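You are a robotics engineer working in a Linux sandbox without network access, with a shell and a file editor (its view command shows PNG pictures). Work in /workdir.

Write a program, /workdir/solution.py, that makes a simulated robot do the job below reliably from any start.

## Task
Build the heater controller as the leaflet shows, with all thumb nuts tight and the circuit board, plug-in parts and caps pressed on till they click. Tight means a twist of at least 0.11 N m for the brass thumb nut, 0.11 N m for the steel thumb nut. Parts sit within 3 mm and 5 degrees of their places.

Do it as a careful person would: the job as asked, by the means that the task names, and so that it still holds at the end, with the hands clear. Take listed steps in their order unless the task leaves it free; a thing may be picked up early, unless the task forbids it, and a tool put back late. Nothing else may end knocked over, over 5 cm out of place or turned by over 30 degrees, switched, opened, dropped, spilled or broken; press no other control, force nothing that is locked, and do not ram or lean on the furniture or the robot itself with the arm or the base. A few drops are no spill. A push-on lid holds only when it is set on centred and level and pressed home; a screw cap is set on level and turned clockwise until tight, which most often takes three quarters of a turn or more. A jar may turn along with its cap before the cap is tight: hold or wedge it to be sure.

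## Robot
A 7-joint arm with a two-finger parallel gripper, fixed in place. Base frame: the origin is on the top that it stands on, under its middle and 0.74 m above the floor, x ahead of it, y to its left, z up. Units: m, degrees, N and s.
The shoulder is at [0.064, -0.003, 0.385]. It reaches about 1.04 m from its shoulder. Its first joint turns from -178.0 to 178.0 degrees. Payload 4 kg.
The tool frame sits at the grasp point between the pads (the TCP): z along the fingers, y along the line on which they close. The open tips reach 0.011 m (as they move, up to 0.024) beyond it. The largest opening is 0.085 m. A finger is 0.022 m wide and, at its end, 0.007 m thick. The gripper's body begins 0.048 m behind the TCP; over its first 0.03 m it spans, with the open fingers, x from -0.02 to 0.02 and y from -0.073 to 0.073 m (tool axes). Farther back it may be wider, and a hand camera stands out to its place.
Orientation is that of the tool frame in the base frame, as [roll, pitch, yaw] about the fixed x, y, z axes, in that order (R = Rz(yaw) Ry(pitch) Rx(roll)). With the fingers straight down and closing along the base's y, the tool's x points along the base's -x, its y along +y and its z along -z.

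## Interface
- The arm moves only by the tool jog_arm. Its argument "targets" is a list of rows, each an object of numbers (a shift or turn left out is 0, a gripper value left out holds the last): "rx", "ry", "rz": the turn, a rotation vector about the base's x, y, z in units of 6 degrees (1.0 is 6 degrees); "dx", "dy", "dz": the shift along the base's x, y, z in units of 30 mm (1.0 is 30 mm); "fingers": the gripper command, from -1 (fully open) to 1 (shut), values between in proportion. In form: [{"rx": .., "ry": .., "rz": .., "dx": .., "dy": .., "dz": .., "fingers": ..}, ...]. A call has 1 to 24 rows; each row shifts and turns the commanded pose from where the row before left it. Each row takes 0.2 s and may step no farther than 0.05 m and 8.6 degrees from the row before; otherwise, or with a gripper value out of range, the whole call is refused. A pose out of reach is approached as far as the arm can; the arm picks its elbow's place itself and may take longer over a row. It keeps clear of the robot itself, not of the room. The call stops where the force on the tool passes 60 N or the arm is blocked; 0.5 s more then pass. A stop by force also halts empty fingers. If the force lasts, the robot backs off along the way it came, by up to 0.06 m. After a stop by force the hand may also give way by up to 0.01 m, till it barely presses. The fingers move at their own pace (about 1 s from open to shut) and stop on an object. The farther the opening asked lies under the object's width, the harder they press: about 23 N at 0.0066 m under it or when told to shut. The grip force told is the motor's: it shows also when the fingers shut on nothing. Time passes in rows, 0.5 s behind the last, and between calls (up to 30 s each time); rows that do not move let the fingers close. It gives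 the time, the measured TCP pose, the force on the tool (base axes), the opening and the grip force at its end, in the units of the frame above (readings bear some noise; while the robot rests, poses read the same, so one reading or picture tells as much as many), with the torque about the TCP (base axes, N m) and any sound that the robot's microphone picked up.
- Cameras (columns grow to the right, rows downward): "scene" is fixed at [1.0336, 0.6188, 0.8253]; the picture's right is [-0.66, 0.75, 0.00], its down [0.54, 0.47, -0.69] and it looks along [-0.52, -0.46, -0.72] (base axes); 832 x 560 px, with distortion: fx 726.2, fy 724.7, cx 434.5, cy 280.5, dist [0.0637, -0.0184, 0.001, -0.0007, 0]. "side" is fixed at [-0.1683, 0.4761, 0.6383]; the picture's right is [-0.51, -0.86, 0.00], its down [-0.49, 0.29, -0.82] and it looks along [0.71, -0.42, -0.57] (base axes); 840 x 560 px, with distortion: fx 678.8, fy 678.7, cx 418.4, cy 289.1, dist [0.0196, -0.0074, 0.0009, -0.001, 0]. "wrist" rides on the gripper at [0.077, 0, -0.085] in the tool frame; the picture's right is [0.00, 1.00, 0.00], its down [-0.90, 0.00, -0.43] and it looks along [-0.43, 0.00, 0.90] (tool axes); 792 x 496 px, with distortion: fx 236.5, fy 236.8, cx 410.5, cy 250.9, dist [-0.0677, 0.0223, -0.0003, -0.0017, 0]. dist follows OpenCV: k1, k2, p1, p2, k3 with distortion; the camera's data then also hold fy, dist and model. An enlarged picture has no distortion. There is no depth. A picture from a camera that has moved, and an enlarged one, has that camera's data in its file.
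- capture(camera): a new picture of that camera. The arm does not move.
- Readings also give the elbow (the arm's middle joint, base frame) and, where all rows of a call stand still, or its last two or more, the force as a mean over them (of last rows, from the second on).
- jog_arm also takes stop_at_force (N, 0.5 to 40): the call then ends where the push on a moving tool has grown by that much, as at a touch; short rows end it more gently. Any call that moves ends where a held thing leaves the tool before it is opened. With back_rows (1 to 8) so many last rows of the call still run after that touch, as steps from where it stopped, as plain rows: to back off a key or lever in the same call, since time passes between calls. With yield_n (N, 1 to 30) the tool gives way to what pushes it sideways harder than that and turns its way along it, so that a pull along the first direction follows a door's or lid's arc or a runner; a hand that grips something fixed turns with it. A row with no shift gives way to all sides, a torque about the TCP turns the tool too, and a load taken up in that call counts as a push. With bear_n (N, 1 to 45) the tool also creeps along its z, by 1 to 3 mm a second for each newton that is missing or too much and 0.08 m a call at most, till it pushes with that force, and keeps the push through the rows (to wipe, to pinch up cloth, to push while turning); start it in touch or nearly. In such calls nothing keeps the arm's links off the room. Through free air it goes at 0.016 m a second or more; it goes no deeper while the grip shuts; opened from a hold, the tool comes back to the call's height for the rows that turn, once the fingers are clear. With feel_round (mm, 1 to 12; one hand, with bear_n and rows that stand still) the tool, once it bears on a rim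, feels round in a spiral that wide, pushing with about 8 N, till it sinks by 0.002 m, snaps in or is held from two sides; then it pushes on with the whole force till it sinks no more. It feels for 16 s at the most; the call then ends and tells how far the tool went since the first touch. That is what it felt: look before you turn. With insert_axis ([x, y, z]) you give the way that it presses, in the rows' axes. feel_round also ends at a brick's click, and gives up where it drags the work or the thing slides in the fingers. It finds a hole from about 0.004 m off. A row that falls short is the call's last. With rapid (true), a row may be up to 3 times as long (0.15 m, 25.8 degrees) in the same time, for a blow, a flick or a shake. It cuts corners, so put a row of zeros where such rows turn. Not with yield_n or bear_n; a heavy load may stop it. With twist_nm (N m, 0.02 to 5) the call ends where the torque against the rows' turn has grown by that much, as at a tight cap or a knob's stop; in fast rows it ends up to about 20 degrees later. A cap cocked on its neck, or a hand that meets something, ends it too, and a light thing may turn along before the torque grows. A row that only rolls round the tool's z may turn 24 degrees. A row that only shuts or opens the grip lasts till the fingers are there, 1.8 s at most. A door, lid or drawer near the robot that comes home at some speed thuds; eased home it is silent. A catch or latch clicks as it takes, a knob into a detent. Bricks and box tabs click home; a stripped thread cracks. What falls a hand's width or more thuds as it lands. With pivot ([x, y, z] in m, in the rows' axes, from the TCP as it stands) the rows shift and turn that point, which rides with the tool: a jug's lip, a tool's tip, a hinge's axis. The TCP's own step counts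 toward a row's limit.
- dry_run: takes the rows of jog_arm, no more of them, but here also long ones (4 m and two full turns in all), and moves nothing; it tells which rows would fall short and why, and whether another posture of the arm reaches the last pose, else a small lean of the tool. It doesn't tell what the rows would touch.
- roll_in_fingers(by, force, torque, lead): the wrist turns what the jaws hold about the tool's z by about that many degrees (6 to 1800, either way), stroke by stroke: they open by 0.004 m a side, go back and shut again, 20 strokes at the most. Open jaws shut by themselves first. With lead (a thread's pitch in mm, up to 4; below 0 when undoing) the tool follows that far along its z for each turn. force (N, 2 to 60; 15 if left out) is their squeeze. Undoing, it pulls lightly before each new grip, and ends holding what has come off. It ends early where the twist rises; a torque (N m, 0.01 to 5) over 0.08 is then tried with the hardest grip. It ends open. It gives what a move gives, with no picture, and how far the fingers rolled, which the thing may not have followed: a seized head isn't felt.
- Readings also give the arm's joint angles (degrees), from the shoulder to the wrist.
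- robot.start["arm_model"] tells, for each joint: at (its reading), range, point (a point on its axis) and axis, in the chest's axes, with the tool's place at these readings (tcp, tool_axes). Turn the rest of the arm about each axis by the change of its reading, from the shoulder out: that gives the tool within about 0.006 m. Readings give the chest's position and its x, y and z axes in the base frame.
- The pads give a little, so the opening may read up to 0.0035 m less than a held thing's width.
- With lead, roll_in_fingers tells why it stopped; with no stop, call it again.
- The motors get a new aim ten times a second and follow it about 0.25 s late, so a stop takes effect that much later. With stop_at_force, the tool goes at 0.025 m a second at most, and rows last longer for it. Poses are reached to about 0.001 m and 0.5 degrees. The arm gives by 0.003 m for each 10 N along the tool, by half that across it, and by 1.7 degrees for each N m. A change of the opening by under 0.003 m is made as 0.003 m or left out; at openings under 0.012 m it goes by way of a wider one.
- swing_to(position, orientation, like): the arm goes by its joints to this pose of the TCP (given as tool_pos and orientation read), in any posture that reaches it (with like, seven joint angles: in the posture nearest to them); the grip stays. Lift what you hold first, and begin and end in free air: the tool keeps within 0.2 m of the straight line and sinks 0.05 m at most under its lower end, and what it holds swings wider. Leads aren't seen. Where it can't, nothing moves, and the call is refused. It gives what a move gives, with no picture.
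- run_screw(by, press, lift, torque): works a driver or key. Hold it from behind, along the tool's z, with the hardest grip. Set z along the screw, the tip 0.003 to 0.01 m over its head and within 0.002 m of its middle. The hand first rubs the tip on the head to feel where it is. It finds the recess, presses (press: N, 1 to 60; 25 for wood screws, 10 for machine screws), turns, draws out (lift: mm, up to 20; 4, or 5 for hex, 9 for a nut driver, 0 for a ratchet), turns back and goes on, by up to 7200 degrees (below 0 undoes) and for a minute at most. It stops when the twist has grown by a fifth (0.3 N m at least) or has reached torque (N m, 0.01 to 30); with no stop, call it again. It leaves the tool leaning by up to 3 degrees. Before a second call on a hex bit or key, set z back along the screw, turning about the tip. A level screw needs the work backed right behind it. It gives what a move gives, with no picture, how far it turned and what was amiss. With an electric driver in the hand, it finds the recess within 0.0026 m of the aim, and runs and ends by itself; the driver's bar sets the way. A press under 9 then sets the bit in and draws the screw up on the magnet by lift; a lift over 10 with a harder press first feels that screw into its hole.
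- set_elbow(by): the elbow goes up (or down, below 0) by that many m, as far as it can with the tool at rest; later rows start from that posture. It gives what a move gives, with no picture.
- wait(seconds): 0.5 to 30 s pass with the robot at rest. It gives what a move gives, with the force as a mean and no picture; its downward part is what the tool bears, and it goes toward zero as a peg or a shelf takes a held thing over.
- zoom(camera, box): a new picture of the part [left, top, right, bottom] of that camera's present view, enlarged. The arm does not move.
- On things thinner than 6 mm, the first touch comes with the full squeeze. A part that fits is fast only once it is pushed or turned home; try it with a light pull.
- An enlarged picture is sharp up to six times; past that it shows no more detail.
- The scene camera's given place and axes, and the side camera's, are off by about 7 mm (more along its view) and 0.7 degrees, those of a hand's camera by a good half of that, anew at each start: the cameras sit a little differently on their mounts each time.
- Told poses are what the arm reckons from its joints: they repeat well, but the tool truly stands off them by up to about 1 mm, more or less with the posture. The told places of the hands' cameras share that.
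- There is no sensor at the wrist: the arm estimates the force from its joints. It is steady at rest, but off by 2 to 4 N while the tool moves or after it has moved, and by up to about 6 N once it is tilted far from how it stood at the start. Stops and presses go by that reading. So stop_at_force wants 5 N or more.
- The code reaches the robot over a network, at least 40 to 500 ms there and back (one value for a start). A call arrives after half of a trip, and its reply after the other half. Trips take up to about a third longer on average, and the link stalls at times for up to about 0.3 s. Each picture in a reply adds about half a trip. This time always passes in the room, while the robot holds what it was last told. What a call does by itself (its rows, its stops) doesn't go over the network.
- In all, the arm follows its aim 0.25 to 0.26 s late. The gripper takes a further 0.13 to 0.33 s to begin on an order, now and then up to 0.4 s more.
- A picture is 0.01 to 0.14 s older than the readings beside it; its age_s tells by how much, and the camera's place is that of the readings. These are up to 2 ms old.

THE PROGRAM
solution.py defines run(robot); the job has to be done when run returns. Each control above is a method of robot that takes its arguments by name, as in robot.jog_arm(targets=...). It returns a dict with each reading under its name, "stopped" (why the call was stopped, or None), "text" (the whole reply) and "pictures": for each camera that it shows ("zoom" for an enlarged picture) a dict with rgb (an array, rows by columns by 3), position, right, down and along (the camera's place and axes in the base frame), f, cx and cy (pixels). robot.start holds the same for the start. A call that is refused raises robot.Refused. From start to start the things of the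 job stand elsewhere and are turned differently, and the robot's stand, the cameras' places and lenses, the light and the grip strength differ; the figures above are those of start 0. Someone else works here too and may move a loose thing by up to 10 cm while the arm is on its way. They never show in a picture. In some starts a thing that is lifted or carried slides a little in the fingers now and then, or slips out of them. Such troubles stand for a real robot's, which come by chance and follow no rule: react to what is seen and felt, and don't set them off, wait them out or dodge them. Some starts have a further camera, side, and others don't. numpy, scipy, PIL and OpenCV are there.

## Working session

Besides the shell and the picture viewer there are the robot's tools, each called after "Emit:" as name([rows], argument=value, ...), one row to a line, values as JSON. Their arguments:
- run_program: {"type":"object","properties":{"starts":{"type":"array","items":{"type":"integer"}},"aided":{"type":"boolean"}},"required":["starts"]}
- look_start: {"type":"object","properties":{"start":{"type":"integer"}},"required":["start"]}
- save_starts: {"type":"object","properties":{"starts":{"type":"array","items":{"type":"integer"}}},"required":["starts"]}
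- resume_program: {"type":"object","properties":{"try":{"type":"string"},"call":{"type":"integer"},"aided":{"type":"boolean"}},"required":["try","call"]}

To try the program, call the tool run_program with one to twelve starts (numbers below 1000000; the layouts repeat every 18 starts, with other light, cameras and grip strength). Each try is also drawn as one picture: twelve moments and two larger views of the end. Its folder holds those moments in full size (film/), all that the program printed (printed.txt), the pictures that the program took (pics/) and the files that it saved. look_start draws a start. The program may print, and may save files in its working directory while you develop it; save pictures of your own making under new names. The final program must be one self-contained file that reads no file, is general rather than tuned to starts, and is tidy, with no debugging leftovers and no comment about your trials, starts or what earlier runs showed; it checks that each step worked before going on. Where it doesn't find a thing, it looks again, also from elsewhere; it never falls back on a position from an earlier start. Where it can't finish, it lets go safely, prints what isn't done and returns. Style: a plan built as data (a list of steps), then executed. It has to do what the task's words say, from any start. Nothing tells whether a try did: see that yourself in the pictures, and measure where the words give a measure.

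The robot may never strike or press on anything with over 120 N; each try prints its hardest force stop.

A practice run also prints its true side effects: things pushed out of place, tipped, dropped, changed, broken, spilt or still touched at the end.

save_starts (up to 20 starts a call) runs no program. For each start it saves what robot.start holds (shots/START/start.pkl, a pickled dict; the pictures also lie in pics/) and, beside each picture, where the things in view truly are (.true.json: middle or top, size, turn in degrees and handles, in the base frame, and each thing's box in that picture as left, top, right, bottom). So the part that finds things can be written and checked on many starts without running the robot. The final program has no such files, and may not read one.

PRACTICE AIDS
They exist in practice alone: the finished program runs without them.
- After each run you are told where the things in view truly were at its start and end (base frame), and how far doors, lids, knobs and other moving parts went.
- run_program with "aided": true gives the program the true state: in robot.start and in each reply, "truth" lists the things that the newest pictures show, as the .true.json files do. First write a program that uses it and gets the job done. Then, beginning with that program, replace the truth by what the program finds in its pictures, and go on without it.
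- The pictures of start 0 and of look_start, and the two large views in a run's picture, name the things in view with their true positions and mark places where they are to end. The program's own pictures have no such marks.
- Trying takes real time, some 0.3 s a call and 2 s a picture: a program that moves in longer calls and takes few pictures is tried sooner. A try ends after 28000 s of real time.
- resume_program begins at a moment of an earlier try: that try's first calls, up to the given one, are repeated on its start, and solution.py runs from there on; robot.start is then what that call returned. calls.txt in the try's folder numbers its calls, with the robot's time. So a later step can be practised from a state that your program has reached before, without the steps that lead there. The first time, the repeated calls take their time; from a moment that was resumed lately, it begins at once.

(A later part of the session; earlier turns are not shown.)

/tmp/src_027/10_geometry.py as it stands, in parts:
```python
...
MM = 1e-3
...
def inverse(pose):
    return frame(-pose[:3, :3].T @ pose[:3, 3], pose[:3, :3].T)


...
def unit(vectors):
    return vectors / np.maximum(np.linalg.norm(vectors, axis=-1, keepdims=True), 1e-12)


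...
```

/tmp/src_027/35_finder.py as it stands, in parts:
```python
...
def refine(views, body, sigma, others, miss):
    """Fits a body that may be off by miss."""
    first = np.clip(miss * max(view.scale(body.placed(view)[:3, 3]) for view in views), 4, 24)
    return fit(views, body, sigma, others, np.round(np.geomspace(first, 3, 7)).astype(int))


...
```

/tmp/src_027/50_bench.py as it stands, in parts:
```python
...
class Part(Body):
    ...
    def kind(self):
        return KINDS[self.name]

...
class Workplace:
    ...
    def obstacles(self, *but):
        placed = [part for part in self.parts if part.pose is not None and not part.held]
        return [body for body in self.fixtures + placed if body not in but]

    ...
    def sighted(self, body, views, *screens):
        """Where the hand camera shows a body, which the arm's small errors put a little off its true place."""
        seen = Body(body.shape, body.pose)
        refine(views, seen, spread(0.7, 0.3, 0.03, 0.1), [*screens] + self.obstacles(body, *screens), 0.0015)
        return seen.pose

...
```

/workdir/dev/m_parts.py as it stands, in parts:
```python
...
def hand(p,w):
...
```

```bash
cd /workdir; md5sum solution.py /tmp/final_028.py; ls; ls runs | tail -5; diff -r src /tmp/src_027 && echo same; cat src/70_skills.py
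```

```text
59fdd32096a1c7aefdfde3900591dc35  solution.py
59fdd32096a1c7aefdfde3900591dc35  /tmp/final_028.py
__pycache__
build.sh
dev
pics
runs
shots
solution.py
src
start0
028_start119
028_start120
028_start121
028_start122
028_start123
same


# ------------------------------------------------------------------------------------ handling parts

CARRY_HEIGHT = 0.085        # of a carried part's underside over the chassis' plate
THREAD_PITCH = 0.8          # mm
ATTEMPTS, SEARCHES = 10, 3


class Fitter:
    """Takes parts up, carries them, fits them and checks them."""

    def __init__(self, place):
        self.place, self.hand, self.planner = place, place.hand, Planner(place)
        self.grasp = self.origin = None     # how the last part was held, and where it was taken from

    def take(self, part, grasp, access):
        """Closes the fingers on a part that lies at rest."""
        place, hand = self.place, self.hand
        hand.grip(access.opening)
        place.travel(part.pose @ grasp.pose @ shift(z=-APPROACH), access.angles)
        view, seen = hand.look(part.corners, 0.008), Body(part.shape, part.pose)
        if refine([view], seen, spread(1, 0.15, 0.3, 1), place.obstacles(part), 0.002) > 0.6 * part.score:
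            part.pose = seen.pose
        elif part.doubted is None or np.linalg.norm(part.middle - part.doubted) > 0.002:
            part.doubted = part.middle
            place.misses.append(part.pose @ grasp.pose)
            raise Trouble(f"the {part.name} is no longer where it was")
        goal = part.pose @ grasp.pose
        blocked = hand.move(goal @ shift(z=-0.022), 0.01) or hand.move(goal, 0.005, stop_at_force=12)
        if not blocked:
            hand.grip(0)
        if blocked or not max(grasp.width - 0.0045, MM) < hand.width < grasp.width + 0.003:
            place.misses.append(goal)
            self.let_go(part, access.opening)
            raise Trouble(f"the {part.name} was not gripped")
        x, _, z = (inverse(hand.tool) @ goal)[:3, 3]
        self.grasp, self.origin = replace(grasp), replace(access, place=part.pose)
        part.pose, part.held = shift(x, 0, z) @ inverse(grasp.pose), True

    def leave_brink(self, part):
        """Brings a small part that was taken near the table's edge inwards while it is still low."""
        place, hand, balls = self.place, self.hand, self.place.balls(self.hand.width)
        corners, bench = apply(hand.tool, part.corners), place.bench.pose
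        margins = np.array(TABLE_HIGH) * MM - apply(inverse(bench), corners.mean(0))[:2]
        inward = bench[:3, :2] @ np.minimum(margins - 0.075, 0)
        if not part.kind.is_small or np.linalg.norm(inward) < 0.025:
            return
        for share, height in itertools.product((1, 0.6), (0.012, 0.022, 0.032)):
            raised = shift(z=max(place.level + height - corners[:, 2].min(), 0.005)) @ hand.aim
            way = [shift(*each * inward) @ raised for each in np.linspace(0, share, 9)]
            if clearance(np.vstack([moved(tool, balls) for tool in way]), place.obstacles()) > 0.004:
                if not hand.move(raised, 0.005, stop_at_force=9):
                    hand.move(way[-1], 0.005, stop_at_force=9)
                return

    def lift(self, part):
        """Raises the held part to where it can be carried, but leaves it where it is fast on the chassis."""
        lowest = apply(self.hand.tool, part.corners)[:, 2].min()
        height = max(self.place.bench.pose[2, 3] + CARRY_HEIGHT - lowest, 0.025)
        if self.hand.rise(height, 0.005, stop_at_force=9) and self.still_held(part):
            self.let_go(part, self.origin.opening)
            part.started = gaps(part.middle[None], self.place.riders)[0] < 0.02
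            raise Trouble(f"the {part.name} is stuck")

    def let_go(self, part, opening):
        """Opens the fingers and draws them out."""
        hand = self.hand
        if part.held:
            part.pose, part.held = hand.tool @ part.pose, False
        if apart(hand.aim, hand.tool)[0] > 0.002:
            hand.move(shift(z=hand.tool[2, 3] - hand.aim[2, 3] - MM) @ hand.aim, 0.004)
        hand.grip(opening)
        hand.move(hand.aim @ shift(z=-APPROACH), 0.012)

    def still_held(self, part):
        """Whether the part is in the fingers; if it has slipped out, it is taken to lie right below."""
        if part.held and self.hand.width < max(self.grasp.width - 0.0045, MM):
            part.pose, part.held = self.hand.tool @ part.pose, False
            part.pose[2, 3] = self.place.level + part.kind.perch_height - part.shape.lowest(part.pose[2, :3])
        return part.held

    def see_held(self, part, overviews=(), leeway=0.5 * MM):
        """Measures how the part sits in the fingers, and tells if it showed. Past leeway, it has slid or swung."""
        if not self.still_held(part):
            raise Trouble(f"the {part.name} has slipped out")
        hand, before, firm = self.hand, part.pose, np.r_[np.array([1.0, 0.2, 0.3]) * MM, np.radians([0.5, 2.0, 0.5])]
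        sight = unit(part.middle - hand.mount[:3, 3])
        if part.kind.is_small:  # a second view from nearly the same side would only blur the distance
            overviews = [view for view in overviews if sight @ unit(-apply(inverse(hand.tool), view.eye)) < 0.9]
        views = [hand.look(apply(hand.tool, part.corners), 0.012), *overviews]
        score = refine(views, part, firm, [], 0.002)
        pivot = shift(z=tip_reach(hand.width) - 0.007)
        swung = [pivot @ turn("y", angle) @ inverse(pivot) @ before for angle in np.r_[-40:-10:2, -10:10, 10:41:2]]
        slides = np.arange(-10, 16, 0.25)[:, None] * MM * unit(-hand.tool[2, :3] * (1, 0, 1))
        slides = np.vstack([slides, lattice(np.arange(-8, 8.1, 0.8), [0], np.arange(-8, 12, 0.8)) * MM])
        found = search(views, part.shape, swung, slides, 0.5 * MM, held=True)[:4]
        bodies = [Body(part.shape, pose, held=True) for _, pose in found]
        scores = [refine(views, body, firm / 2, [], 0.001) for body in bodies]
        if not overviews:       # a lone view tells little of the distance along its line of sight
            scores = [each - 15 * abs((body.middle - part.middle) @ sight) for each, body in zip(scores, bodies)]
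        if max(scores) > score + (0.06 if apart(part.pose, before)[0] < leeway else 0.0):
            score, part.pose = max(scores), bodies[int(np.argmax(scores))].pose
        if match(views[:1], part)[0] < 0.3:
            part.pose = before
            return False
        part.score, self.grasp.pose = max(score, 0.5), inverse(part.pose)
        return True

    def hover(self, access, grasp, height):
        """Brings the hand that high over where it holds a part in this grasp at this place."""
        place, tool = self.place, access.place @ grasp.pose
        goal = shift(z=height) @ tool
        angles = place.arm.refine(goal, access.angles)
        if angles is None or not place.arm.within_limits(angles):
            angles = place.arm.posture([goal, tool])[1]
        try:
            place.travel(goal, angles)
        except NoWay:
            place.misses.append(tool)
            raise

    def set_down(self, part, access):
        """Leaves the held part on the bench. If it meets something too high up, tries a little to either side."""
        hand = self.hand
        self.hover(access, self.grasp, 0.04)
        self.see_held(part)
        for aside in (0, 0, *np.outer(np.arange(0.7, 4.5, 0.7), (1, -1)).flat, 0):
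            goal = access.place @ shift(y=aside * MM) @ self.grasp.pose
            hand.move(shift(z=0.02) @ goal, 0.012)
            hand.move(shift(z=-0.7 * MM) @ goal, 0.003, stop_at_force=7)
            if hand.tool[2, 3] < goal[2, 3] + 0.007 or not self.still_held(part):
                break
        self.let_go(part, access.opening)

    def first_access(self, part, aims):
        """The first of the aims that can be met with the part as it is held: (rank, access)."""
        for rank, (allowed, targets) in enumerate(aims):
            if allowed(self.grasp) < np.inf:
                access = self.planner.best_access(part, self.grasp, targets(self.grasp))
                if access.cost < np.inf:
                    return rank, access
        return len(aims), self.origin

    def drag(self, part, least_gain=-np.inf):
        """Draws a hemmed-in part into the open, by pressing lightly on its top. Tells if it could."""
        hand, way = self.hand, self.planner.way_out(part, least_gain)
        if way is None:
            return False
        tool, angles, pull = way
        hand.grip(0)
        self.hover(Access(0.0, tool, angles), Grasp(IDENTITY, 0.0), 0.03)
        hand.rise(-0.045, 0.003, stop_at_force=6)
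        hand.move(shift(*pull) @ hand.aim, 0.004, bear_n=6)
        hand.rise(0.03)
        part.pose = shift(*pull) @ part.pose
        return True

    def make_room(self, part):
        """Draws the chassis, by its relay, a little away from a part that lies beside it. Tells if it could."""
        place, hand, chassis = self.place, self.hand, self.place.chassis
        relay = next((other for other in place.riders[1:] if other.name == "relay"), None)
        side = apply(inverse(chassis.pose), part.middle)[:2] / chassis.shape.half[:2]
        change = shift(*-0.022 * chassis.pose[:3, :2] @ np.trunc(side / np.abs(side).max()))
        beside = np.abs(side).max() > 1 and gaps(apply(part.pose, part.shape.edges[:, :3]), [chassis]).min() < 0.025
        if not (relay and beside and apart(change @ chassis.pose, place.bench.pose)[0] < 0.046):
            return False
        seat = relay.pose
        _, grasp, access = self.planner.best_grasp(relay, seat, lambda grasp: grasp.tilt, lambda grasp: [(0.0, seat)])
        if grasp is None:
            return False
        self.take(relay, grasp, access)
        with suppress(NoWay):
            hand.move(change @ hand.aim, 0.004, stop_at_force=35)
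        self.let_go(relay, access.opening)
        relay.pose = seat
        place.displace_chassis(change)
        place.follow_chassis(hand.watch(chassis.corners))
        return True

    def pick_up(self, part, step, receiver):
        """Finds the part and takes it for the most useful aim that can be met. Gives the aims."""
        place, planner = self.place, self.planner
        for _ in range(4):
            place.locate(part)
            if part.kind.is_panel and not (part.oriented and min(map(lean, part.guises)) < 15):
                place.measure_feet(part)
            aims = planner.aims(part, step, receiver)
            if choice := planner.choose(part, aims):
                part.pose = choice[1].place
                self.take(part, *choice)
                self.leave_brink(part)
                self.lift(part)
                self.see_held(part, leeway=1.3 * MM)
                return aims
            if not (place.check_neighbours(part) or self.drag(part, 0.015) or self.make_room(part) or self.drag(part)):
                break
        place.misses.append(frame(part.middle))
        raise Trouble(f"there is no way to take the {part.name}")

    def fetch(self, part, step, receiver):
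        """Gets the part into the hand in a grasp that suits its seat, regrasping as needed."""
        for _ in range(5):
            aims = self.planner.aims(part, step, receiver) if part.held else self.pick_up(part, step, receiver)
            rank, access = self.first_access(part, aims)
            if rank == 0:
                return access
            self.set_down(part, access)
        raise Trouble(f"the {part.name} won't come upright")

    def align(self, part, step, receiver, access):
        """Brings the held part just over its seat, by pictures that show both, and notes the seat as seen."""
        place, hand = self.place, self.hand
        relative, views = step.nearest_seat(receiver, access.place), []
        for count in range(5):
            around = apply(receiver.pose @ relative, part.shape.corners)
            views.append(hand.look(np.vstack([around, around + step.entry * MM * UP]), 0.03))
            overviews = hand.watch(np.vstack([place.chassis.corners, apply(hand.tool, part.corners)]))
            if count == 0:
                place.follow_chassis(overviews)
                if apart(receiver.pose @ relative, access.place)[0] > 0.006:
                    raise Trouble("the chassis has been moved")
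            seen = place.sighted(receiver, views, part)
            for view in overviews:
                view.camera = seen @ inverse(receiver.pose) @ view.camera
            if not self.see_held(part, overviews):
                raise Trouble(f"the {part.name} can't be made out in the fingers")
            access.place = seen @ relative
            goal = shift(z=(step.entry + 2.5) * MM) @ access.place @ self.grasp.pose
            corners = apply(part.pose, part.shape.corners[:8])
            miss = apply(goal, corners) - apply(hand.tool, corners)
            if count == 4 or np.linalg.norm(miss[:, :2], axis=1).max() < step.play * MM and miss[:, 2].min() > -0.002:
                break
            if count == 0 and miss[:, 2].mean() < -0.006:
                hand.move(goal, 0.008)
            else:
                error = difference(goal, hand.tool)
                hand.move(nudged(hand.aim, error * (0.75 if np.abs(miss).max() < 0.0015 else 1)), 0.004)

    def put_in(self, part, step, receiver, access):
        """Lowers the held part into its seat, or as far as it goes onto its thread."""
        hand, rim = self.hand, (step.entry - 2.5) * MM

        def height():
            return (hand.tool @ part.pose)[2, 3] - access.place[2, 3] if self.still_held(part) else 0.0

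        self.hover(access, self.grasp, (step.entry + 22) * MM)
        for attempt in range(4):
            self.align(part, step, receiver, access)
            hand.heard = ""
            hand.rise(-height() - 0.003, 0.004, stop_at_force=7)
            if attempt and height() > rim:
                hand.feel(12, 2)
            if step.fastening == "press" and not hand.clicked and self.still_held(part):
                hand.rise(-height() - 0.013, 0.002, stop_at_force=22)
            elif step.fastening == "lay" and 0.0025 < height() < rim:
                hand.rise(-height() - 0.005, 0.004, stop_at_force=12)
            if step.fastening != "lay" and not hand.clicked:
                self.see_held(part)
            if not self.still_held(part):
                raise Trouble(f"the {part.name} has slipped out")
            if hand.clicked or height() < (rim / 2 if step.fastening == "lay" else rim):
                return
            if hand.move(shift(z=(step.entry + 5) * MM) @ access.place @ self.grasp.pose, 0.005, stop_at_force=9):
                return
        raise Trouble(f"the {part.name} does not go in")

    def push(self, part, access, force):
        """Presses on the middle of a part with the shut fingers."""
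        hand = self.hand
        top = frame((0, 0, part.shape.corners[:, 2].max()), self.grasp.pose[:3, :3]) @ shift(z=-tip_reach(0))
        over = max(part.pose[2, 3] - access.place[2, 3], 0) + 0.015
        hand.grip(0)
        self.hover(access, Grasp(top, 0.0), over)
        hand.rise(-over - 0.02, 0.003, stop_at_force=force)
        hand.move(shift(z=over + 0.03) @ access.place @ top, 0.012)

    def lay(self, part, access):
        """Lets go of the part, or eases it down if it has been let go of too high."""
        if part.held:
            self.let_go(part, access.opening)
        else:
            self.push(part, access, 12)
        return True

    def press(self, part, access):
        """Lets go and, if the part hasn't clicked yet, pushes it home. Tells if it clicked."""
        if part.held:
            self.let_go(part, access.opening)
        if not self.hand.clicked:
            self.push(part, access, 38)
        return self.hand.clicked

    def screw(self, part, access):
        """Runs a nut down its stud and tightens it, then once more and harder. Tells if it got tight."""
        hand, stops = self.hand, 0
        if not part.held:
            self.take(part, self.grasp, access)
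        for _ in range(7):
            force, torque = 15 + 10 * stops, 0.14 + 0.06 * stops
            stopped = hand.do("roll_in_fingers", by=900, force=force, torque=torque, lead=THREAD_PITCH)
            stops = stops + 1 if "twist" in (stopped or "") else 0
            if stops == 2 or hand.width < 0.01:
                break
            centred = access.place[:3, 3] + (self.grasp.pose[2, 3] + MM) * UP
            hand.move(frame(centred, hand.aim[:3, :3]), 0.002, stop_at_force=8)
        self.let_go(part, access.opening)
        return stops == 2

    def check(self, part, step, receiver, access):
        """Looks at the part from two sides and tells whether it sits in its seat."""
        place, hand, relative = self.place, self.hand, step.nearest_seat(receiver, access.place)
        part.pose = access.place
        views = [hand.look(part.corners, 0.025)]
        with suppress(NoWay):
            place.travel(*place.vantage(part, views))
            views.append(hand.look(part.corners, 0.025))
        place.follow_chassis(hand.watch(place.chassis.corners))
        part.pose, others = receiver.pose @ relative, place.obstacles(part)
        seat = place.sighted(receiver, views, part) @ relative
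        shifts = grid(0.0015, 0.0005, np.arange(-1.5, step.entry + 6, 0.5) * MM)
        part.pose = search(views, part.shape, [seat], shifts, 0.0005, others, points=200)[0][1]
        part.score = refine(views, part, spread(0.7, 1, 1, 1), others, 0.001)
        miss, angle = difference(part.pose, seat)[:3], apart(part.pose, seat)[1]
        access.place = receiver.pose @ relative
        part.pose = access.place @ inverse(seat) @ part.pose
        part.started = part.score > 0.45 and miss[2] < (step.entry - 1.5) * MM
        return part.score > 0.45 and np.hypot(*miss[:2]) < 0.0035 and abs(miss[2]) < 0.002 and angle < 4

    def recover(self, part, afresh):
        """Gets the hand back into free air after a trouble; to begin afresh, puts the part back where it was."""
        with suppress(*SETBACKS):
            if not self.still_held(part):
                self.hand.rise(0.03)
                return
            self.lift(part)
            if afresh:
                self.set_down(part, self.origin)

    def fit_part(self, part, step):
        """Does one step of the plan and tells whether it worked. A part that won't go home is taken out again."""
        receiver = next((other for other in self.place.parts if other.name == step.onto), self.place.chassis)
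        fasten, access = {"lay": self.lay, "press": self.press, "screw": self.screw}[step.fastening], None
        for attempt in range(ATTEMPTS):
            try:
                started, part.started = part.started, False
                if not (started and access) or attempt % 3 == 2:
                    access = self.fetch(part, step, receiver)
                    self.put_in(part, step, receiver, access)
                fast = fasten(part, access)
                if not self.check(part, step, receiver, access):
                    raise Trouble(f"the {part.name} does not sit right")
                if not fast:
                    raise Trouble(f"the {part.name} is not fast yet")
                part.seated = True
                return True
            except SETBACKS as trouble:
                print(f"Trouble: {trouble}.")
                self.recover(part, afresh=attempt % 2 == 1)
                if part.searches == SEARCHES:
                    break
        return False

    def withdraw(self):
        """Puts down whatever is still in the fingers and takes the hand clear."""
        part = self.place.held
        with suppress(*SETBACKS):
            if part and self.still_held(part):
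                self.set_down(part, self.origin)
        with suppress(*SETBACKS):
            if part and self.still_held(part):
                self.hand.rise(self.place.level - self.hand.tool[2, 3], 0.005, stop_at_force=6)
                self.let_go(part, self.origin.opening)
            self.hand.rise(0.08)
```

```bash
cd /workdir; grep -n "def sighted" -A22 src/50_bench.py; cat dev/heldvar.py; cat dev/t_check118.py; cat dev/checkseq.py; cat dev/fin.py; grep -n "def refine" -A50 src/30_vision.py | head -90
```

```text
214:    def sighted(self, body, views, *screens):
215-        """Where the hand camera shows a body, which the arm's small errors put a little off its true place."""
216-        seen = Body(body.shape, body.pose)
217-        refine(views, seen, spread(0.7, 0.3, 0.03, 0.1), [*screens] + self.obstacles(body, *screens), 0.0015)
218-        return seen.pose
219-
220-    def calibrate(self):
221-        """Looks at the chassis from all sides to learn its exact place and how the cameras sit."""
222-        views, overviews, hand, chassis = [], [], self.hand, self.chassis
223-        middle = apply(chassis.pose, [0, 0, 25 * MM])
224-        bearing = self.outward(middle)[0]
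225-        hand.grip(0.06)
226-        overviews.append(hand.watch(chassis.corners, 0.035))
227-        for yaw, tilt in ((135, 0), (45, 20), (-45, -5), (-135, 15), (0, 0)):
228-            self.travel(*self.viewpoint(middle, 0.24, bearing + yaw + np.array([0, 15, -15]), (tilt, tilt + 10, 0)))
229-            views.append(hand.look(chassis.corners, 0.012))
230-            overviews.append(hand.watch(chassis.corners, 0.035))
231-        pads = [hand.look(apply(hand.tool, views[-1].hand.shape.corners[[0, 7, 80, 87]]), 0.012)]
232-        hand.mount = calibrate(views, pads, chassis, [sight_chassis([view], chassis, 0.021)[1] for view in views])
233-        if match(views, chassis)[0] < 0.5:
234-            raise Trouble("the chassis does not look as it should")
235-        self.anchor(chassis.pose)
236-        for name, pictures in zip(list(hand.outlooks), zip(*overviews)):
def variant(occl=False,sy=0.2,sy_big=0.2):
    def see_held(self, part, overviews=(), leeway=0.5 * MM):
        hand, before = self.hand, part.pose
        firm=np.r_[np.array([1.0, sy if part.kind.is_small else sy_big, 0.3]) * MM, np.radians([0.5, 2.0, 0.5])]
        sight = unit(part.middle - hand.mount[:3, 3])
        if part.kind.is_small:
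            overviews = [view for view in overviews if sight @ unit(-apply(inverse(hand.tool), view.eye)) < 0.9]
        views = [hand.look(apply(hand.tool, part.corners), 0.012), *overviews]
        others=self.place.riders if occl and overviews else []
        score = refine(views, part, firm, others, 0.002)
        pivot = shift(z=tip_reach(hand.width) - 0.007)
        swung = [pivot @ turn("y", angle) @ inverse(pivot) @ before for angle in np.r_[-40:-10:2, -10:10, 10:41:2]]
        slides = np.arange(-10, 16, 0.25)[:, None] * MM * unit(-hand.tool[2, :3] * (1, 0, 1))
        slides = np.vstack([slides, lattice(np.arange(-8, 8.1, 0.8), [0], np.arange(-8, 12, 0.8)) * MM])
        found = search(views, part.shape, swung, slides, 0.5 * MM, held=True)[:4]
        bodies = [Body(part.shape, pose, held=True) for _, pose in found]
        scores = [refine(views, body, firm / 2, others, 0.001) for body in bodies]
        if not overviews:
            scores = [each - 15 * abs((body.middle - part.middle) @ sight) for each, body in zip(scores, bodies)]
        if max(scores) > score + (0.06 if apart(part.pose, before)[0] < leeway else 0.0):
            score, part.pose = max(scores), bodies[int(np.argmax(scores))].pose
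        if match(views[:1], part)[0] < 0.3:
            part.pose = before
            return False
        part.score, self.grasp.pose = max(score, 0.5), inverse(part.pose)
        return True
    return see_held
exec(open('/workdir/dev/fin.py').read())
run='028_start118'
ims=[]
for k,w,a,b,si in ((10,0.015,998,1001,0),(10,0.0,1010,1012,0),(10,0.015,1051,1054,0),(12,0.015,1149,1152,0),(12,0.0,1161,1164,0)):
    hand,place,f=setup(run,k,w); ch=hand.ch; part=place.parts[k]; step=PLAN[k]; receiver=place.chassis
    hand.seek(a); views=[hand.look()]; hand.seek(b); views.append(hand.look()); place.follow_chassis(hand.watch())
    for seat0 in step.seats(receiver):
        relative=inverse(receiver.pose)@seat0
        part.pose, others = receiver.pose @ relative, place.obstacles(part)
        seen=place.sighted(receiver, views, part); seat = seen @ relative
        shifts = grid(0.0015, 0.0005, np.arange(-1.5, step.entry + 6, 0.5) * MM)
        s0,part.pose = search(views, part.shape, [seat], shifts, 0.0005, others, points=200)[0]; p0=part.pose
        part.score = refine(views, part, spread(0.7, 1, 1, 1), others, 0.001)
        each=[desc(inverse(receiver.pose)@place.sighted(receiver,[v],part)) for v in views]
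        print(k,a,'search %.2f'%s0,desc(inverse(seat)@p0),'fit %.2f'%part.score,desc(inverse(seat)@part.pose),'%.1f'%apart(seat,part.pose)[1],['%.2f/%d'%match([v],part,others) for v in views],each)
    ims.append(np.hstack([overlay(v,[part],others) for v in views]))
cv2.imwrite('/tmp/sheet.png',np.vstack([ims[0],ims[3]]))
src=open('/workdir/dev/heldseq.py').read().split("if __name__")[0]; exec(src)
def checks(run):
    out=[]; wr=[]; idx=-1
    for l in open(f'/workdir/runs/{run}/log.txt'):
        if m:=re.match(r'#(\d+) (.*)',l):
            if m[2].startswith('zoom wrist'): wr.append(int(m[1]))
        elif m:=re.match(r'#### STATE (\d+) begin (.*)',l):
            state=int(m[1]); parts=pickle.load(open(f'/workdir/runs/{run}/s{state:04d}.pkl','rb'))['parts']; idx=[p[2] for p in parts].index(False)
        elif m:=re.match(r'   fit\[follow_chassis\] .* at \[(.*)\]',l): ch=P(m[1])
        elif m:=re.match(r'== check .* \d+s (True|False) (\S+) \[(.*)\]',l):
            out.append(dict(run=run,state=state,idx=idx,views=wr[-2:],ch=ch,ok=m[1]=='True',score=float(m[2]),pose=P(m[3])))
    return out
def world(c):
    d=pickle.load(open(f"/workdir/runs/{c['run']}/s{c['state']:04d}.pkl",'rb'))
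    place=Workplace.__new__(Workplace); place.chassis,place.bench=Body(chassis_shape(),None),Body(bench_shape(),None)
    place.parts=[Part(KINDS[s.part].shape,None,name=s.part) for s in PLAN]; place.feet=[]; place.anchor(d['bench']); place.chassis.pose=d['chassis']
    for p,q in zip(place.parts,d['parts']): p.pose,p.held,p.seated,p.score=q
    if c['ch'] is not None: place.displace_chassis(d['bench']@c['ch']@np.linalg.inv(place.chassis.pose))
    return place
def replay(c,R,mode):
    place=world(c); part=place.parts[c['idx']]; step=PLAN[c['idx']]
    receiver=next((o for o in place.parts if o.name==step.onto),place.chassis)
    relative=step.nearest_seat(receiver,place.chassis.pose@c['pose']); views=[loadview(R[n]) for n in c['views']]
    part.pose,others=receiver.pose@relative,place.obstacles(part)
    if mode==0: seat=place.sighted(receiver,views,part)@relative
    elif mode==1:
        for v in views: v.camera=receiver.pose@inverse(place.sighted(receiver,[v],part))@v.camera
        seat=part.pose
    shifts=grid(0.0015,0.0005,np.arange(-1.5,step.entry+6,0.5)*MM)
    part.pose=search(views,part.shape,[seat],shifts,0.0005,others,points=200)[0][1]
    score=refine(views,part,spread(0.7,1,1,1),others,0.001)
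    miss,angle=difference(part.pose,seat)[:3]*1000,apart(part.pose,seat)[1]
    return score,np.hypot(*miss[:2]),miss[2],angle
if __name__=='__main__':
    res=[]
    for d in sorted(glob.glob('/workdir/runs/02[137]_*'))[int(sys.argv[1])::2]:
        R=runviews(d)
        for c in checks(os.path.basename(d)):
            res.append((c,[replay(c,R,m) for m in (0,1)]))
    pickle.dump(res,open(f'/tmp/chk{sys.argv[1]}.pkl','wb'))
exec(open('/workdir/dev/lib.py').read())
def pics(run):
    out={}
    for f in glob.glob(f'/workdir/runs/{run}/pics/*.json'):
        n=int(os.path.basename(f).split('_')[0])
        if n: out[n]=(f,json.load(open(f)))
    return dict(sorted(out.items()))
def load(e): return dict(e[1],rgb=cv2.imread(e[0][:-4]+'png')[:,:,::-1])
def wrists(run):
    fixed=[json.load(open(f))['position'] for f in glob.glob(f'/workdir/runs/{run}/pics/000_s*.json')]
    return {n:e for n,e in pics(run).items() if e[1]['position'] not in fixed}
def cal(run):
    f=f'/tmp/cal_{run}.pkl'; W=list(wrists(run).values())
    views=[View(load(e)).on_hand(MOUNT,0.06) for e in W[:5]]; pads=[View(load(W[5])).on_hand(MOUNT,0.06)]
    if not os.path.exists(f):
        ch=Body(chassis_shape(),true_chassis(int(run.split('start')[1])%18))
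        m=calibrate(views,pads,ch,[sight_chassis([v],ch,0.021)[1] for v in views]); pickle.dump((ch.pose,m),open(f,'wb'))
    ch,m=pickle.load(open(f,'rb'))
    for v in views: v.camera=v.tool@m
    return ch,m,views
def scan(views,pose,zs,ds,cap=25):
    out=np.zeros((len(zs),len(ds))); a=np.arange(48)*np.pi/24; o=np.column_stack([np.cos(a),np.sin(a),0*a])
    for v in views:
        gx,gy=(cv2.Sobel(v.image,cv2.CV_32F,*k,scale=1/8) for k in((1,0),(0,1)))
        for i,z in enumerate(zs):
            P=apply(pose,(o[None]*ds[:,None,None]/2+(0,0,z)).reshape(-1,3)*MM); p=v.project(P).reshape(len(ds),-1,2); t=unit(np.roll(p,-1,1)-np.roll(p,1,1)); n=t[...,::-1]*(-1,1)
            g=v.sample(gx,p)*n[...,:1]+v.sample(gy,p)*n[...,1:]
            out[i]+=np.mean(np.sqrt(np.minimum(np.linalg.norm(g,axis=2),cap)),1)/len(views)
    return out
def peaks(out,zs,ds,k=8):
    from scipy.ndimage import maximum_filter
    m=(out==maximum_filter(out,5)); L=sorted(zip(out[m],*np.nonzero(m)),reverse=True)[:k]
    return ' | '.join(f'z{zs[i]:.1f} d{ds[j]:.1f} {s:.1f}' for s,i,j in L)
def fixedname(run,e):
    for f in glob.glob(f'/workdir/runs/{run}/pics/000_s*.json'):
        if json.load(open(f))['position']==e[1]['position']: return os.path.basename(f)[4:-5]
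def outlooks(run):
    f=f'/tmp/out_{run}.pkl'
    if not os.path.exists(f):
        ch,m,cv=cal(run); A=list(pics(run).items()); first=list(wrists(run))[5]; out={}
        by={}
        for n,e in A:
            if n<first and fixedname(run,e): by.setdefault(fixedname(run,e),[]).append(e)
        for name,es in by.items():
            vs=[View(load(e)) for e in es]; cam=vs[0].camera
            vs=[v.placed(cam,t.tool,0.06) for v,t in zip(vs[1:],cv)]
            s,pose=sight_chassis(vs,Body(chassis_shape(),ch),0.04); out[name]=ch@inverse(pose)@cam; print(name,s)
        pickle.dump(out,open(f,'wb'))
    return pickle.load(open(f,'rb'))
def desc(T):
    r=Rotation.from_matrix(T[:3,:3]).as_euler('xyz',degrees=True); return 'x%.2f y%.2f z%.2f t%.1f'%(*(T[:3,3]*1000),r[1])
class Replay:
    """hand that hands out recorded pictures"""
    def __init__(s,run,width):
        s.run=run; s.ch,s.mount,_=cal(run); s.outlooks=outlooks(run); s.A=pics(run); s.width=width; s.n=None; s.tool=None
    def seek(s,n): s.n=n; s.tool=View(load(s.A[n])).on_hand(s.mount,s.width).tool
    def step(s): s.n=min((k for k in s.A if k>s.n),default=-1)
    def look(s,*a):
        v=View(load(s.A[s.n])).on_hand(s.mount,s.width); s.tool=v.tool; s.step(); return v
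    def watch(s,*a):
        out=[]
        while s.n in s.A and fixedname(s.run,s.A[s.n]):
            out.append(View(load(s.A[s.n])).placed(s.outlooks[fixedname(s.run,s.A[s.n])],s.tool,s.width)); s.step()
        return out
def setup(run,upto,width):
    hand=Replay(run,width); place=Workplace.__new__(Workplace); place.hand=hand
    place.chassis,place.bench=Body(chassis_shape(),None),Body(bench_shape(),None)
    place.parts=[Part(KINDS[s.part].shape,None,name=s.part) for s in PLAN]; place.feet=[]; place.misses=[]; place.anchor(hand.ch)
    for s,p in list(zip(PLAN,place.parts))[:upto]:
        r=next((o for o in place.parts if o.name==s.onto),place.chassis); p.pose=s.seats(r)[0]; p.seated=True
    f=Fitter.__new__(Fitter); f.place,f.hand=place,hand
    return hand,place,f
```

```bash
cd /workdir; export OMP_NUM_THREADS=1 OPENBLAS_NUM_THREADS=1
grep -n "def riders" -A6 src/50_bench.py; grep -n "def obstacles" -A8 src/50_bench.py
python3 - <<'E'
p='src/70_skills.py'; s=open(p).read()
old='''        hand, before, firm = self.hand, part.pose, np.r_[np.array([1.0, 0.2, 0.3]) * MM, np.radians([0.5, 2.0, 0.5])]
        sight = unit(part.middle - hand.mount[:3, 3])
'''
new='''        hand, before = self.hand, part.pose
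        firm = np.r_[np.array([1.0, 0.05 if part.kind.is_small else 0.2, 0.3]) * MM, np.radians([0.5, 2.0, 0.5])]
        sight = unit(part.middle - hand.mount[:3, 3])
'''
assert old in s; s=s.replace(old,new)
old='''        score = refine(views, part, firm, [], 0.002)
'''
new='''        screens = self.place.riders if overviews else []
        score = refine(views, part, firm, screens, 0.002)
'''
assert old in s; s=s.replace(old,new)
old='''refine(views, body, firm / 2, [], 0.001)'''
assert old in s; s=s.replace(old,'refine(views, body, firm / 2, screens, 0.001)')
old='''        part.pose, others = receiver.pose @ relative, place.obstacles(part)
        seat = place.sighted'''
new='''        part.pose, others = receiver.pose @ relative, place.obstacles(part)
        if part.kind.is_panel:  # an upright sheet shows its height only to views that agree closely
            for view in views:
                view.camera = receiver.pose @ inverse(place.sighted(receiver, [view], part)) @ view.camera
        seat = place.sighted'''
assert old in s; s=s.replace(old,new)
open(p,'w').write(s)
E
diff -r /tmp/src_027 src; cat build.sh; cat dev/lib.py | head -30; cat dev/heldseq.py
```

```text
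60:    def riders(self):
61-        """The chassis and all that sits on it."""
62-        return [self.chassis] + [part for part in self.parts if part.seated]
63-
64-    def failures(self, body):
65-        """How often the hand has come in vain to where this body is."""
66-        return sum(gaps(tool[None, :3, 3], [body])[0] < 0.025 for tool in self.misses)
68:    def obstacles(self, *but):
69-        placed = [part for part in self.parts if part.pose is not None and not part.held]
70-        return [body for body in self.fixtures + placed if body not in but]
71-
72-    def balls(self, opening):
73-        """The hand with what it holds, as balls in the tool's frame."""
74-        if self.held is None:
75-            return hand_balls(opening)
76-        points = apply(self.held.pose, np.vstack([self.held.shape.corners, self.held.shape.edges[::5, :3]]))
diff -r /tmp/src_027/70_skills.py src/70_skills.py
87c87,88
<         hand, before, firm = self.hand, part.pose, np.r_[np.array([1.0, 0.2, 0.3]) * MM, np.radians([0.5, 2.0, 0.5])]
---
>         hand, before = self.hand, part.pose
>         firm = np.r_[np.array([1.0, 0.05 if part.kind.is_small else 0.2, 0.3]) * MM, np.radians([0.5, 2.0, 0.5])]
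92c93,94
<         score = refine(views, part, firm, [], 0.002)
---
>         screens = self.place.riders if overviews else []
>         score = refine(views, part, firm, screens, 0.002)
99c101
<         scores = [refine(views, body, firm / 2, [], 0.001) for body in bodies]
---
>         scores = [refine(views, body, firm / 2, screens, 0.001) for body in bodies]
319a322,324
>         if part.kind.is_panel:  # an upright sheet shows its height only to views that agree closely
>             for view in views:
>                 view.camera = receiver.pose @ inverse(place.sighted(receiver, [view], part)) @ view.camera
#!/bin/sh
# usage: build.sh [dev script]   (no argument = final file)
cd /workdir
if [ -z "$1" ]; then cat src/*.py > solution.py; else cat src/*.py dev/hook.py "$@" > solution.py; fi
python3 -m py_compile solution.py
import glob, pickle, sys, json, time
for f in sorted(glob.glob('/workdir/src/*.py')): exec(compile(open(f).read(),f,'exec'))
def _truth(s):
    out=[]
    for c in ('scene','side','wrist'):
        try: T=json.load(open(f'/workdir/shots/{s}/pics/000_{c}.true.json'))['things']
        except FileNotFoundError: continue
        for t in T:
            if not any(t['name']==o['name'] and t['centre']==o['centre'] for o in out): out.append(t)
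    return out
def matpose(s):
    lid=[t for t in _truth(s) if 'lid' in t['name']][0]; a=round(wrapped(lid['yaw']-180)/45)*45
    return shift(*lid['centre'][:2])@turn('z',a)@shift(-0.76,0.045)
def true_chassis(s): return matpose(s)@shift(0.522,-0.010,0.0177)
def start(s): return pickle.load(open(f'/workdir/shots/{s}/start.pkl','rb'))
def overlay(view,bodies,others=(),k=1):
    im=cv2.resize(view.rgb[:,:,::-1],None,fx=k,fy=k)
    for b in bodies:
        p,uv,n=view.edges(b,others)
        if not len(p): continue
        d,g=view.nearest_edges(uv,n,3)
        for (a,c),e,gg in zip(uv,d,g): cv2.circle(im,(int(round(k*(a+.5)-.5)),int(round(k*(c+.5)-.5))),1,(0,255,0) if gg and abs(e)<1.2 else (0,0,255),-1)
    return im
import os
def runviews(d,mount=None):
    ps=sorted((f for f in glob.glob(d+'/pics/*.png') if not os.path.basename(f).startswith('000_')),key=lambda f:int(os.path.basename(f).split('_')[0]))
    vs=sorted(glob.glob(d+'/v[0-9]*.pkl')); out={}
    assert len(ps)>=len(vs),(len(ps),len(vs))
    for a,b in zip(ps[len(ps)-len(vs):],vs): out[int(os.path.basename(b)[1:5])]=(a,b)
    return out
exec(open('/workdir/dev/lib.py').read())
import re,warnings; warnings.simplefilter('ignore')
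def P(t):
    v=[float(x) for x in t.replace('|',' ').split()]; return frame(np.array(v[:3])*MM,Rotation.from_euler('xyz',v[3:],degrees=True).as_matrix())
def D(t):
    v=np.array([float(x) for x in t.replace('|',' ').split()]); return np.r_[v[:3]*MM,np.radians(v[3:])]
def sequences(run):
    out=[]; cur=None; n=0; zooms=[]; grasps=[]; state=None; seen=None; ch=None; touched=False
    for l in open(f'/workdir/runs/{run}/log.txt'):
        if m:=re.match(r'#(\d+) (.*)',l):
            n=int(m[1])
            if m[2].startswith('zoom'): zooms.append((n,m[2].split()[1]))
            else:
                zooms=[]
                if "'stop_at_force': 7" in l: touched=True
                if "'w': 0.0" in l: grip=np.array([float(x) for x in re.search(r'-> \[(.*?)\]',l)[1].split()])*MM
        elif m:=re.match(r'#### STATE (\d+)',l): state=int(m[1]); grasps=[]; ch=None
        elif m:=re.match(r'== best_grasp .* gcost \S+ \[(.*)\]',l): grasps.append(P(m[1]))
        elif m:=re.match(r'   fit\[take\] .* at \[(.*)\]',l): at=P(m[1])
        elif m:=re.match(r'   fit\[follow_chassis\] .* at \[(.*)\]',l): ch=P(m[1])
        elif m:=re.match(r'   fit\[sighted\] .* moved \[(.*)\] at \[(.*)\]',l): seen=(P(m[2]),D(m[1]))
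        elif m:=re.match(r'== take (\w+ ?[a-z]*) \d+s',l):
            cur=dict(run=run,name=m[1].strip(),state=state,at=at,grip=grip,grasps=list(grasps),ev=[]); out.append(cur); touched=False
        elif (m:=re.match(r'== see_held .* \d+s (\S+) \[(.*)\]',l)) and cur and zooms:
            ov=[k for k,c in zooms if c!='wrist']
            cur['ev'].append(dict(n=zooms[-1][0],ov=ov,seen=seen,ch=ch,pose=P(m[2]),score=float(m[1]),touched=touched))
    return [s for s in out if s['ev']]
def foot(name,pose):
    c=KINDS[name].shape.corners; low=c[c[:,2]<c[:,2].min()+1e-6]; return apply(pose,low)
def jitter(name,poses):
    F=[foot(name,p) for p in poses]
    return [np.linalg.norm((a-b)[:,:2],axis=1).max()*1000 for a,b in zip(F,F[1:])]
def group(n): return n.split()[-1]
if __name__=='__main__':
    import collections
    S=collections.defaultdict(list)
    for d in sorted(glob.glob('/workdir/runs/02[137]_*')):
        for s in sequences(os.path.basename(d)):
            ev=[e for e in s['ev'] if e['ov'] and not e['touched']]
            if len(ev)>1:
                j=jitter(s['name'],[e['pose'] for e in ev]); y=max(abs(e['pose'][1,3]-s['ev'][0]['pose'][1,3]) for e in ev)*1000
                S[group(s['name'])].append((max(j),y,len(ev),s['run'],ev[0]['n']))
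    for k,v in S.items():
        a=np.array([x[:3] for x in v]); print(k,len(v),'jitter 50/90/max',np.round(np.percentile(a[:,0],[50,90,100]),2),'y',np.round(np.percentile(a[:,1],[50,90,100]),2),'steps',np.round(a[:,2].mean(),1))
        print('    ',[(round(x[0],1),x[3][:3]+x[3][9:],x[4]) for x in sorted(v,reverse=True)[:6]])
```

```bash
cd /workdir; ls -lt dev | head -14; ls -lt /tmp/*.pkl | head -12; for f in $(ls -t dev/*.py | head -8); do case $f in dev/checkseq.py|dev/t_check118.py|dev/heldvar.py|dev/fin.py|dev/heldseq.py) ;; *) echo "=== $f"; cat $f;; esac; done
```

```text
total 95420
-rw-r--r-- 1 agent agent     763 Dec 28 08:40 checkstat.py
-rw-r--r-- 1 agent agent    2544 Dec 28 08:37 checkseq.py
-rw-r--r-- 1 agent agent    1336 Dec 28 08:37 t_check118.py
-rw-r--r-- 1 agent agent    2038 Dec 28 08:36 t_panel118.py
-rw-r--r-- 1 agent agent    4115 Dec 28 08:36 fin.py
-rw-r--r-- 1 agent agent    1251 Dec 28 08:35 t_plug118.py
-rw-r--r-- 1 agent agent    1791 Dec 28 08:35 heldvar.py
-rw-r--r-- 1 agent agent    2924 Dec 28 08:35 heldseq.py
-rw-r--r-- 1 agent agent       9 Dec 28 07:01 x_cap.py
-rw-r--r-- 1 agent agent     716 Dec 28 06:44 r104.py
-rw-r--r-- 1 agent agent     461 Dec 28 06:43 sheet.py
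-rw-r--r-- 1 agent agent     517 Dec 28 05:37 t_vent.py
-rw-r--r-- 1 agent agent    1505 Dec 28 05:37 t_survey.py
-rw-r--r-- 1 agent agent 137788 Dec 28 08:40 /tmp/chk0.pkl
-rw-r--r-- 1 agent agent 110090 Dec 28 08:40 /tmp/chk1.pkl
-rw-r--r-- 1 agent agent    457 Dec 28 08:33 /tmp/out_028_start118.pkl
-rw-r--r-- 1 agent agent    440 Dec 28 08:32 /tmp/cal_028_start118.pkl
-rw-r--r-- 1 agent agent    440 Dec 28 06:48 /tmp/cal_026_start103.pkl
-rw-r--r-- 1 agent agent    440 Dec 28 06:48 /tmp/cal_026_start107.pkl
-rw-r--r-- 1 agent agent    440 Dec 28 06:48 /tmp/cal_026_start102.pkl
-rw-r--r-- 1 agent agent    440 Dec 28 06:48 /tmp/cal_026_start106.pkl
-rw-r--r-- 1 agent agent    440 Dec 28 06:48 /tmp/cal_026_start101.pkl
-rw-r--r-- 1 agent agent    440 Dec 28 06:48 /tmp/cal_026_start105.pkl
-rw-r--r-- 1 agent agent    440 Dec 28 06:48 /tmp/cal_026_start100.pkl
-rw-r--r-- 1 agent agent    440 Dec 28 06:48 /tmp/cal_026_start104.pkl
=== dev/checkstat.py
import pickle,collections,numpy as np
exec(open('/workdir/dev/lib.py').read())
res=pickle.load(open('/tmp/chk0.pkl','rb'))+pickle.load(open('/tmp/chk1.pkl','rb'))
S=collections.defaultdict(list)
for c,r in res:
    if c['ok']: S[PLAN[c['idx']].part.split()[-1] if 'nut' not in PLAN[c['idx']].part else PLAN[c['idx']].part].append(r)
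    else: print('NOT OK',c['run'],c['views'],PLAN[c['idx']].part,np.round(r,1).tolist())
for k,v in S.items():
    a=np.array(v)
    for m in range(a.shape[1]):
        x=a[:,m]; print(k.ljust(10),m,len(x),'score min/5%%/med %.2f %.2f %.2f'%tuple(np.percentile(x[:,0],[0,5,50])),'xy max %.1f'%x[:,1].max(),'z mean %.2f sd %.2f min %.1f max %.1f'%(x[:,2].mean(),x[:,2].std(),x[:,2].min(),x[:,2].max()),'ang max %.1f'%x[:,3].max())
=== dev/t_panel118.py
exec(open('/workdir/dev/fin.py').read()); exec(open('/workdir/dev/heldvar.py').read())
run='028_start118'
def d2(T):
    r=Rotation.from_matrix((T@turn('x',180))[:3,:3]).as_euler('xyz',degrees=True); return '[%.1f %.2f %.1f|%.1f %.1f %.2f]'%(*(T[:3,3]*1000),*r)
cases=[(10,0.003,971,(974,979,984,989)),(10,0.003,1029,(1033,1038,1043)),(12,0.003,1118,(1121,1126,1131,1136,1141))]
ims=[]
for k,w,first,seq in cases:
  for name,kw in (('base',{}),('occl',dict(occl=True))):
    Fitter.see_held=variant(**kw)
    hand,place,f=setup(run,k,w); ch=hand.ch; part=place.parts[k]; step=PLAN[k]; board=place.chassis
    hand.seek(seq[0]); seats=step.seats(board)
    g=min((inverse(shift(z=(step.entry+22)*MM)@s)@hand.tool for s in seats),key=lambda g:abs(heading(g)))
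    part.pose,part.held=inverse(g),True; f.grasp=Grasp(g,w)
    out=[d2(g)]; g=frame(g[:3,3]*(1,0,1),hand_down(180*round(heading(g)/180),np.degrees(np.arcsin(g[2,0])))[:3,:3]); part.pose=inverse(g)
    hand.seek(first); f.see_held(part,leeway=1.3*MM); out+=[d2(f.grasp.pose)]
    views=[]
    for count,n in enumerate(seq):
        hand.seek(n); views.append(hand.look()); ov=hand.watch()
        if count==0: place.follow_chassis(ov); out.append('\n   ch'+desc(inverse(ch)@place.chassis.pose)+'%.2f'%heading(inverse(ch)@place.chassis.pose))
        seen=place.sighted(board,views,part)
        for v in ov: v.camera=seen@inverse(board.pose)@v.camera
        f.see_held(part,ov); 
        s=min(step.seats(Body(None,seen)),key=lambda s:apart(s,hand.tool@part.pose)[1]); ends=apply(inverse(s)@hand.tool@part.pose,np.array([[-1,0,0],[1,0,0]])*part.shape.half[0])*1000
        out.append('\n   %d '%n+d2(f.grasp.pose)+'%.2f'%part.score+' seen'+desc(inverse(board.pose)@seen)+' %.2f'%heading(inverse(board.pose)@seen)+' ends y %.2f %.2f z %.1f %.1f'%(*ends[:,1],*ends[:,2]))
    print(name,*out)
    if name=='base':
        hand.seek(seq[-1]); v=hand.look(); ims.append(overlay(v,[part,Body(board.shape,seen)],[part],k=2)[:700,400:1200])
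cv2.imwrite('/tmp/sheet.png',np.hstack(ims))
=== dev/t_plug118.py
exec(open('/workdir/dev/fin.py').read()); exec(open('/workdir/dev/heldvar.py').read())
run='028_start118'
def d2(T):
    r=Rotation.from_matrix((T@turn('x',180))[:3,:3]).as_euler('xyz',degrees=True); return '[%.1f %.2f %.1f|%.1f %.1f %.2f]'%(*(T[:3,3]*1000),*r)
cases=[(7,0.0172,shift(-2.0*MM,0,30.3*MM)@hand_down(0,0),588,(592,597,602,607,612)),(7,0.0172,shift(-2.0*MM,0,30.3*MM)@hand_down(0,0),704,(708,713,718,723,728))]
for name,kw in (('base',{}),('occl',dict(occl=True)),('sy',dict(sy=0.05)),('both',dict(occl=True,sy=0.05))):
  Fitter.see_held=variant(**kw)
  for k,w,g,first,seq in cases:
    hand,place,f=setup(run,k,w); ch=hand.ch; part=place.parts[k]; step=PLAN[k]; board=next((o for o in place.parts if o.name==step.onto),place.chassis)
    part.pose,part.held=inverse(g),True; f.grasp=Grasp(g,w)
    hand.seek(first); f.see_held(part,leeway=1.3*MM); out=[d2(f.grasp.pose)]
    views=[]
    for count,n in enumerate(seq):
        hand.seek(n); views.append(hand.look()); ov=hand.watch()
        if count==0: place.follow_chassis(ov)
        seen=place.sighted(board,views,part)
        for v in ov: v.camera=seen@inverse(board.pose)@v.camera
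        f.see_held(part,ov); out.append(d2(f.grasp.pose)+'%.2f'%part.score)
    print(name,*out)
```

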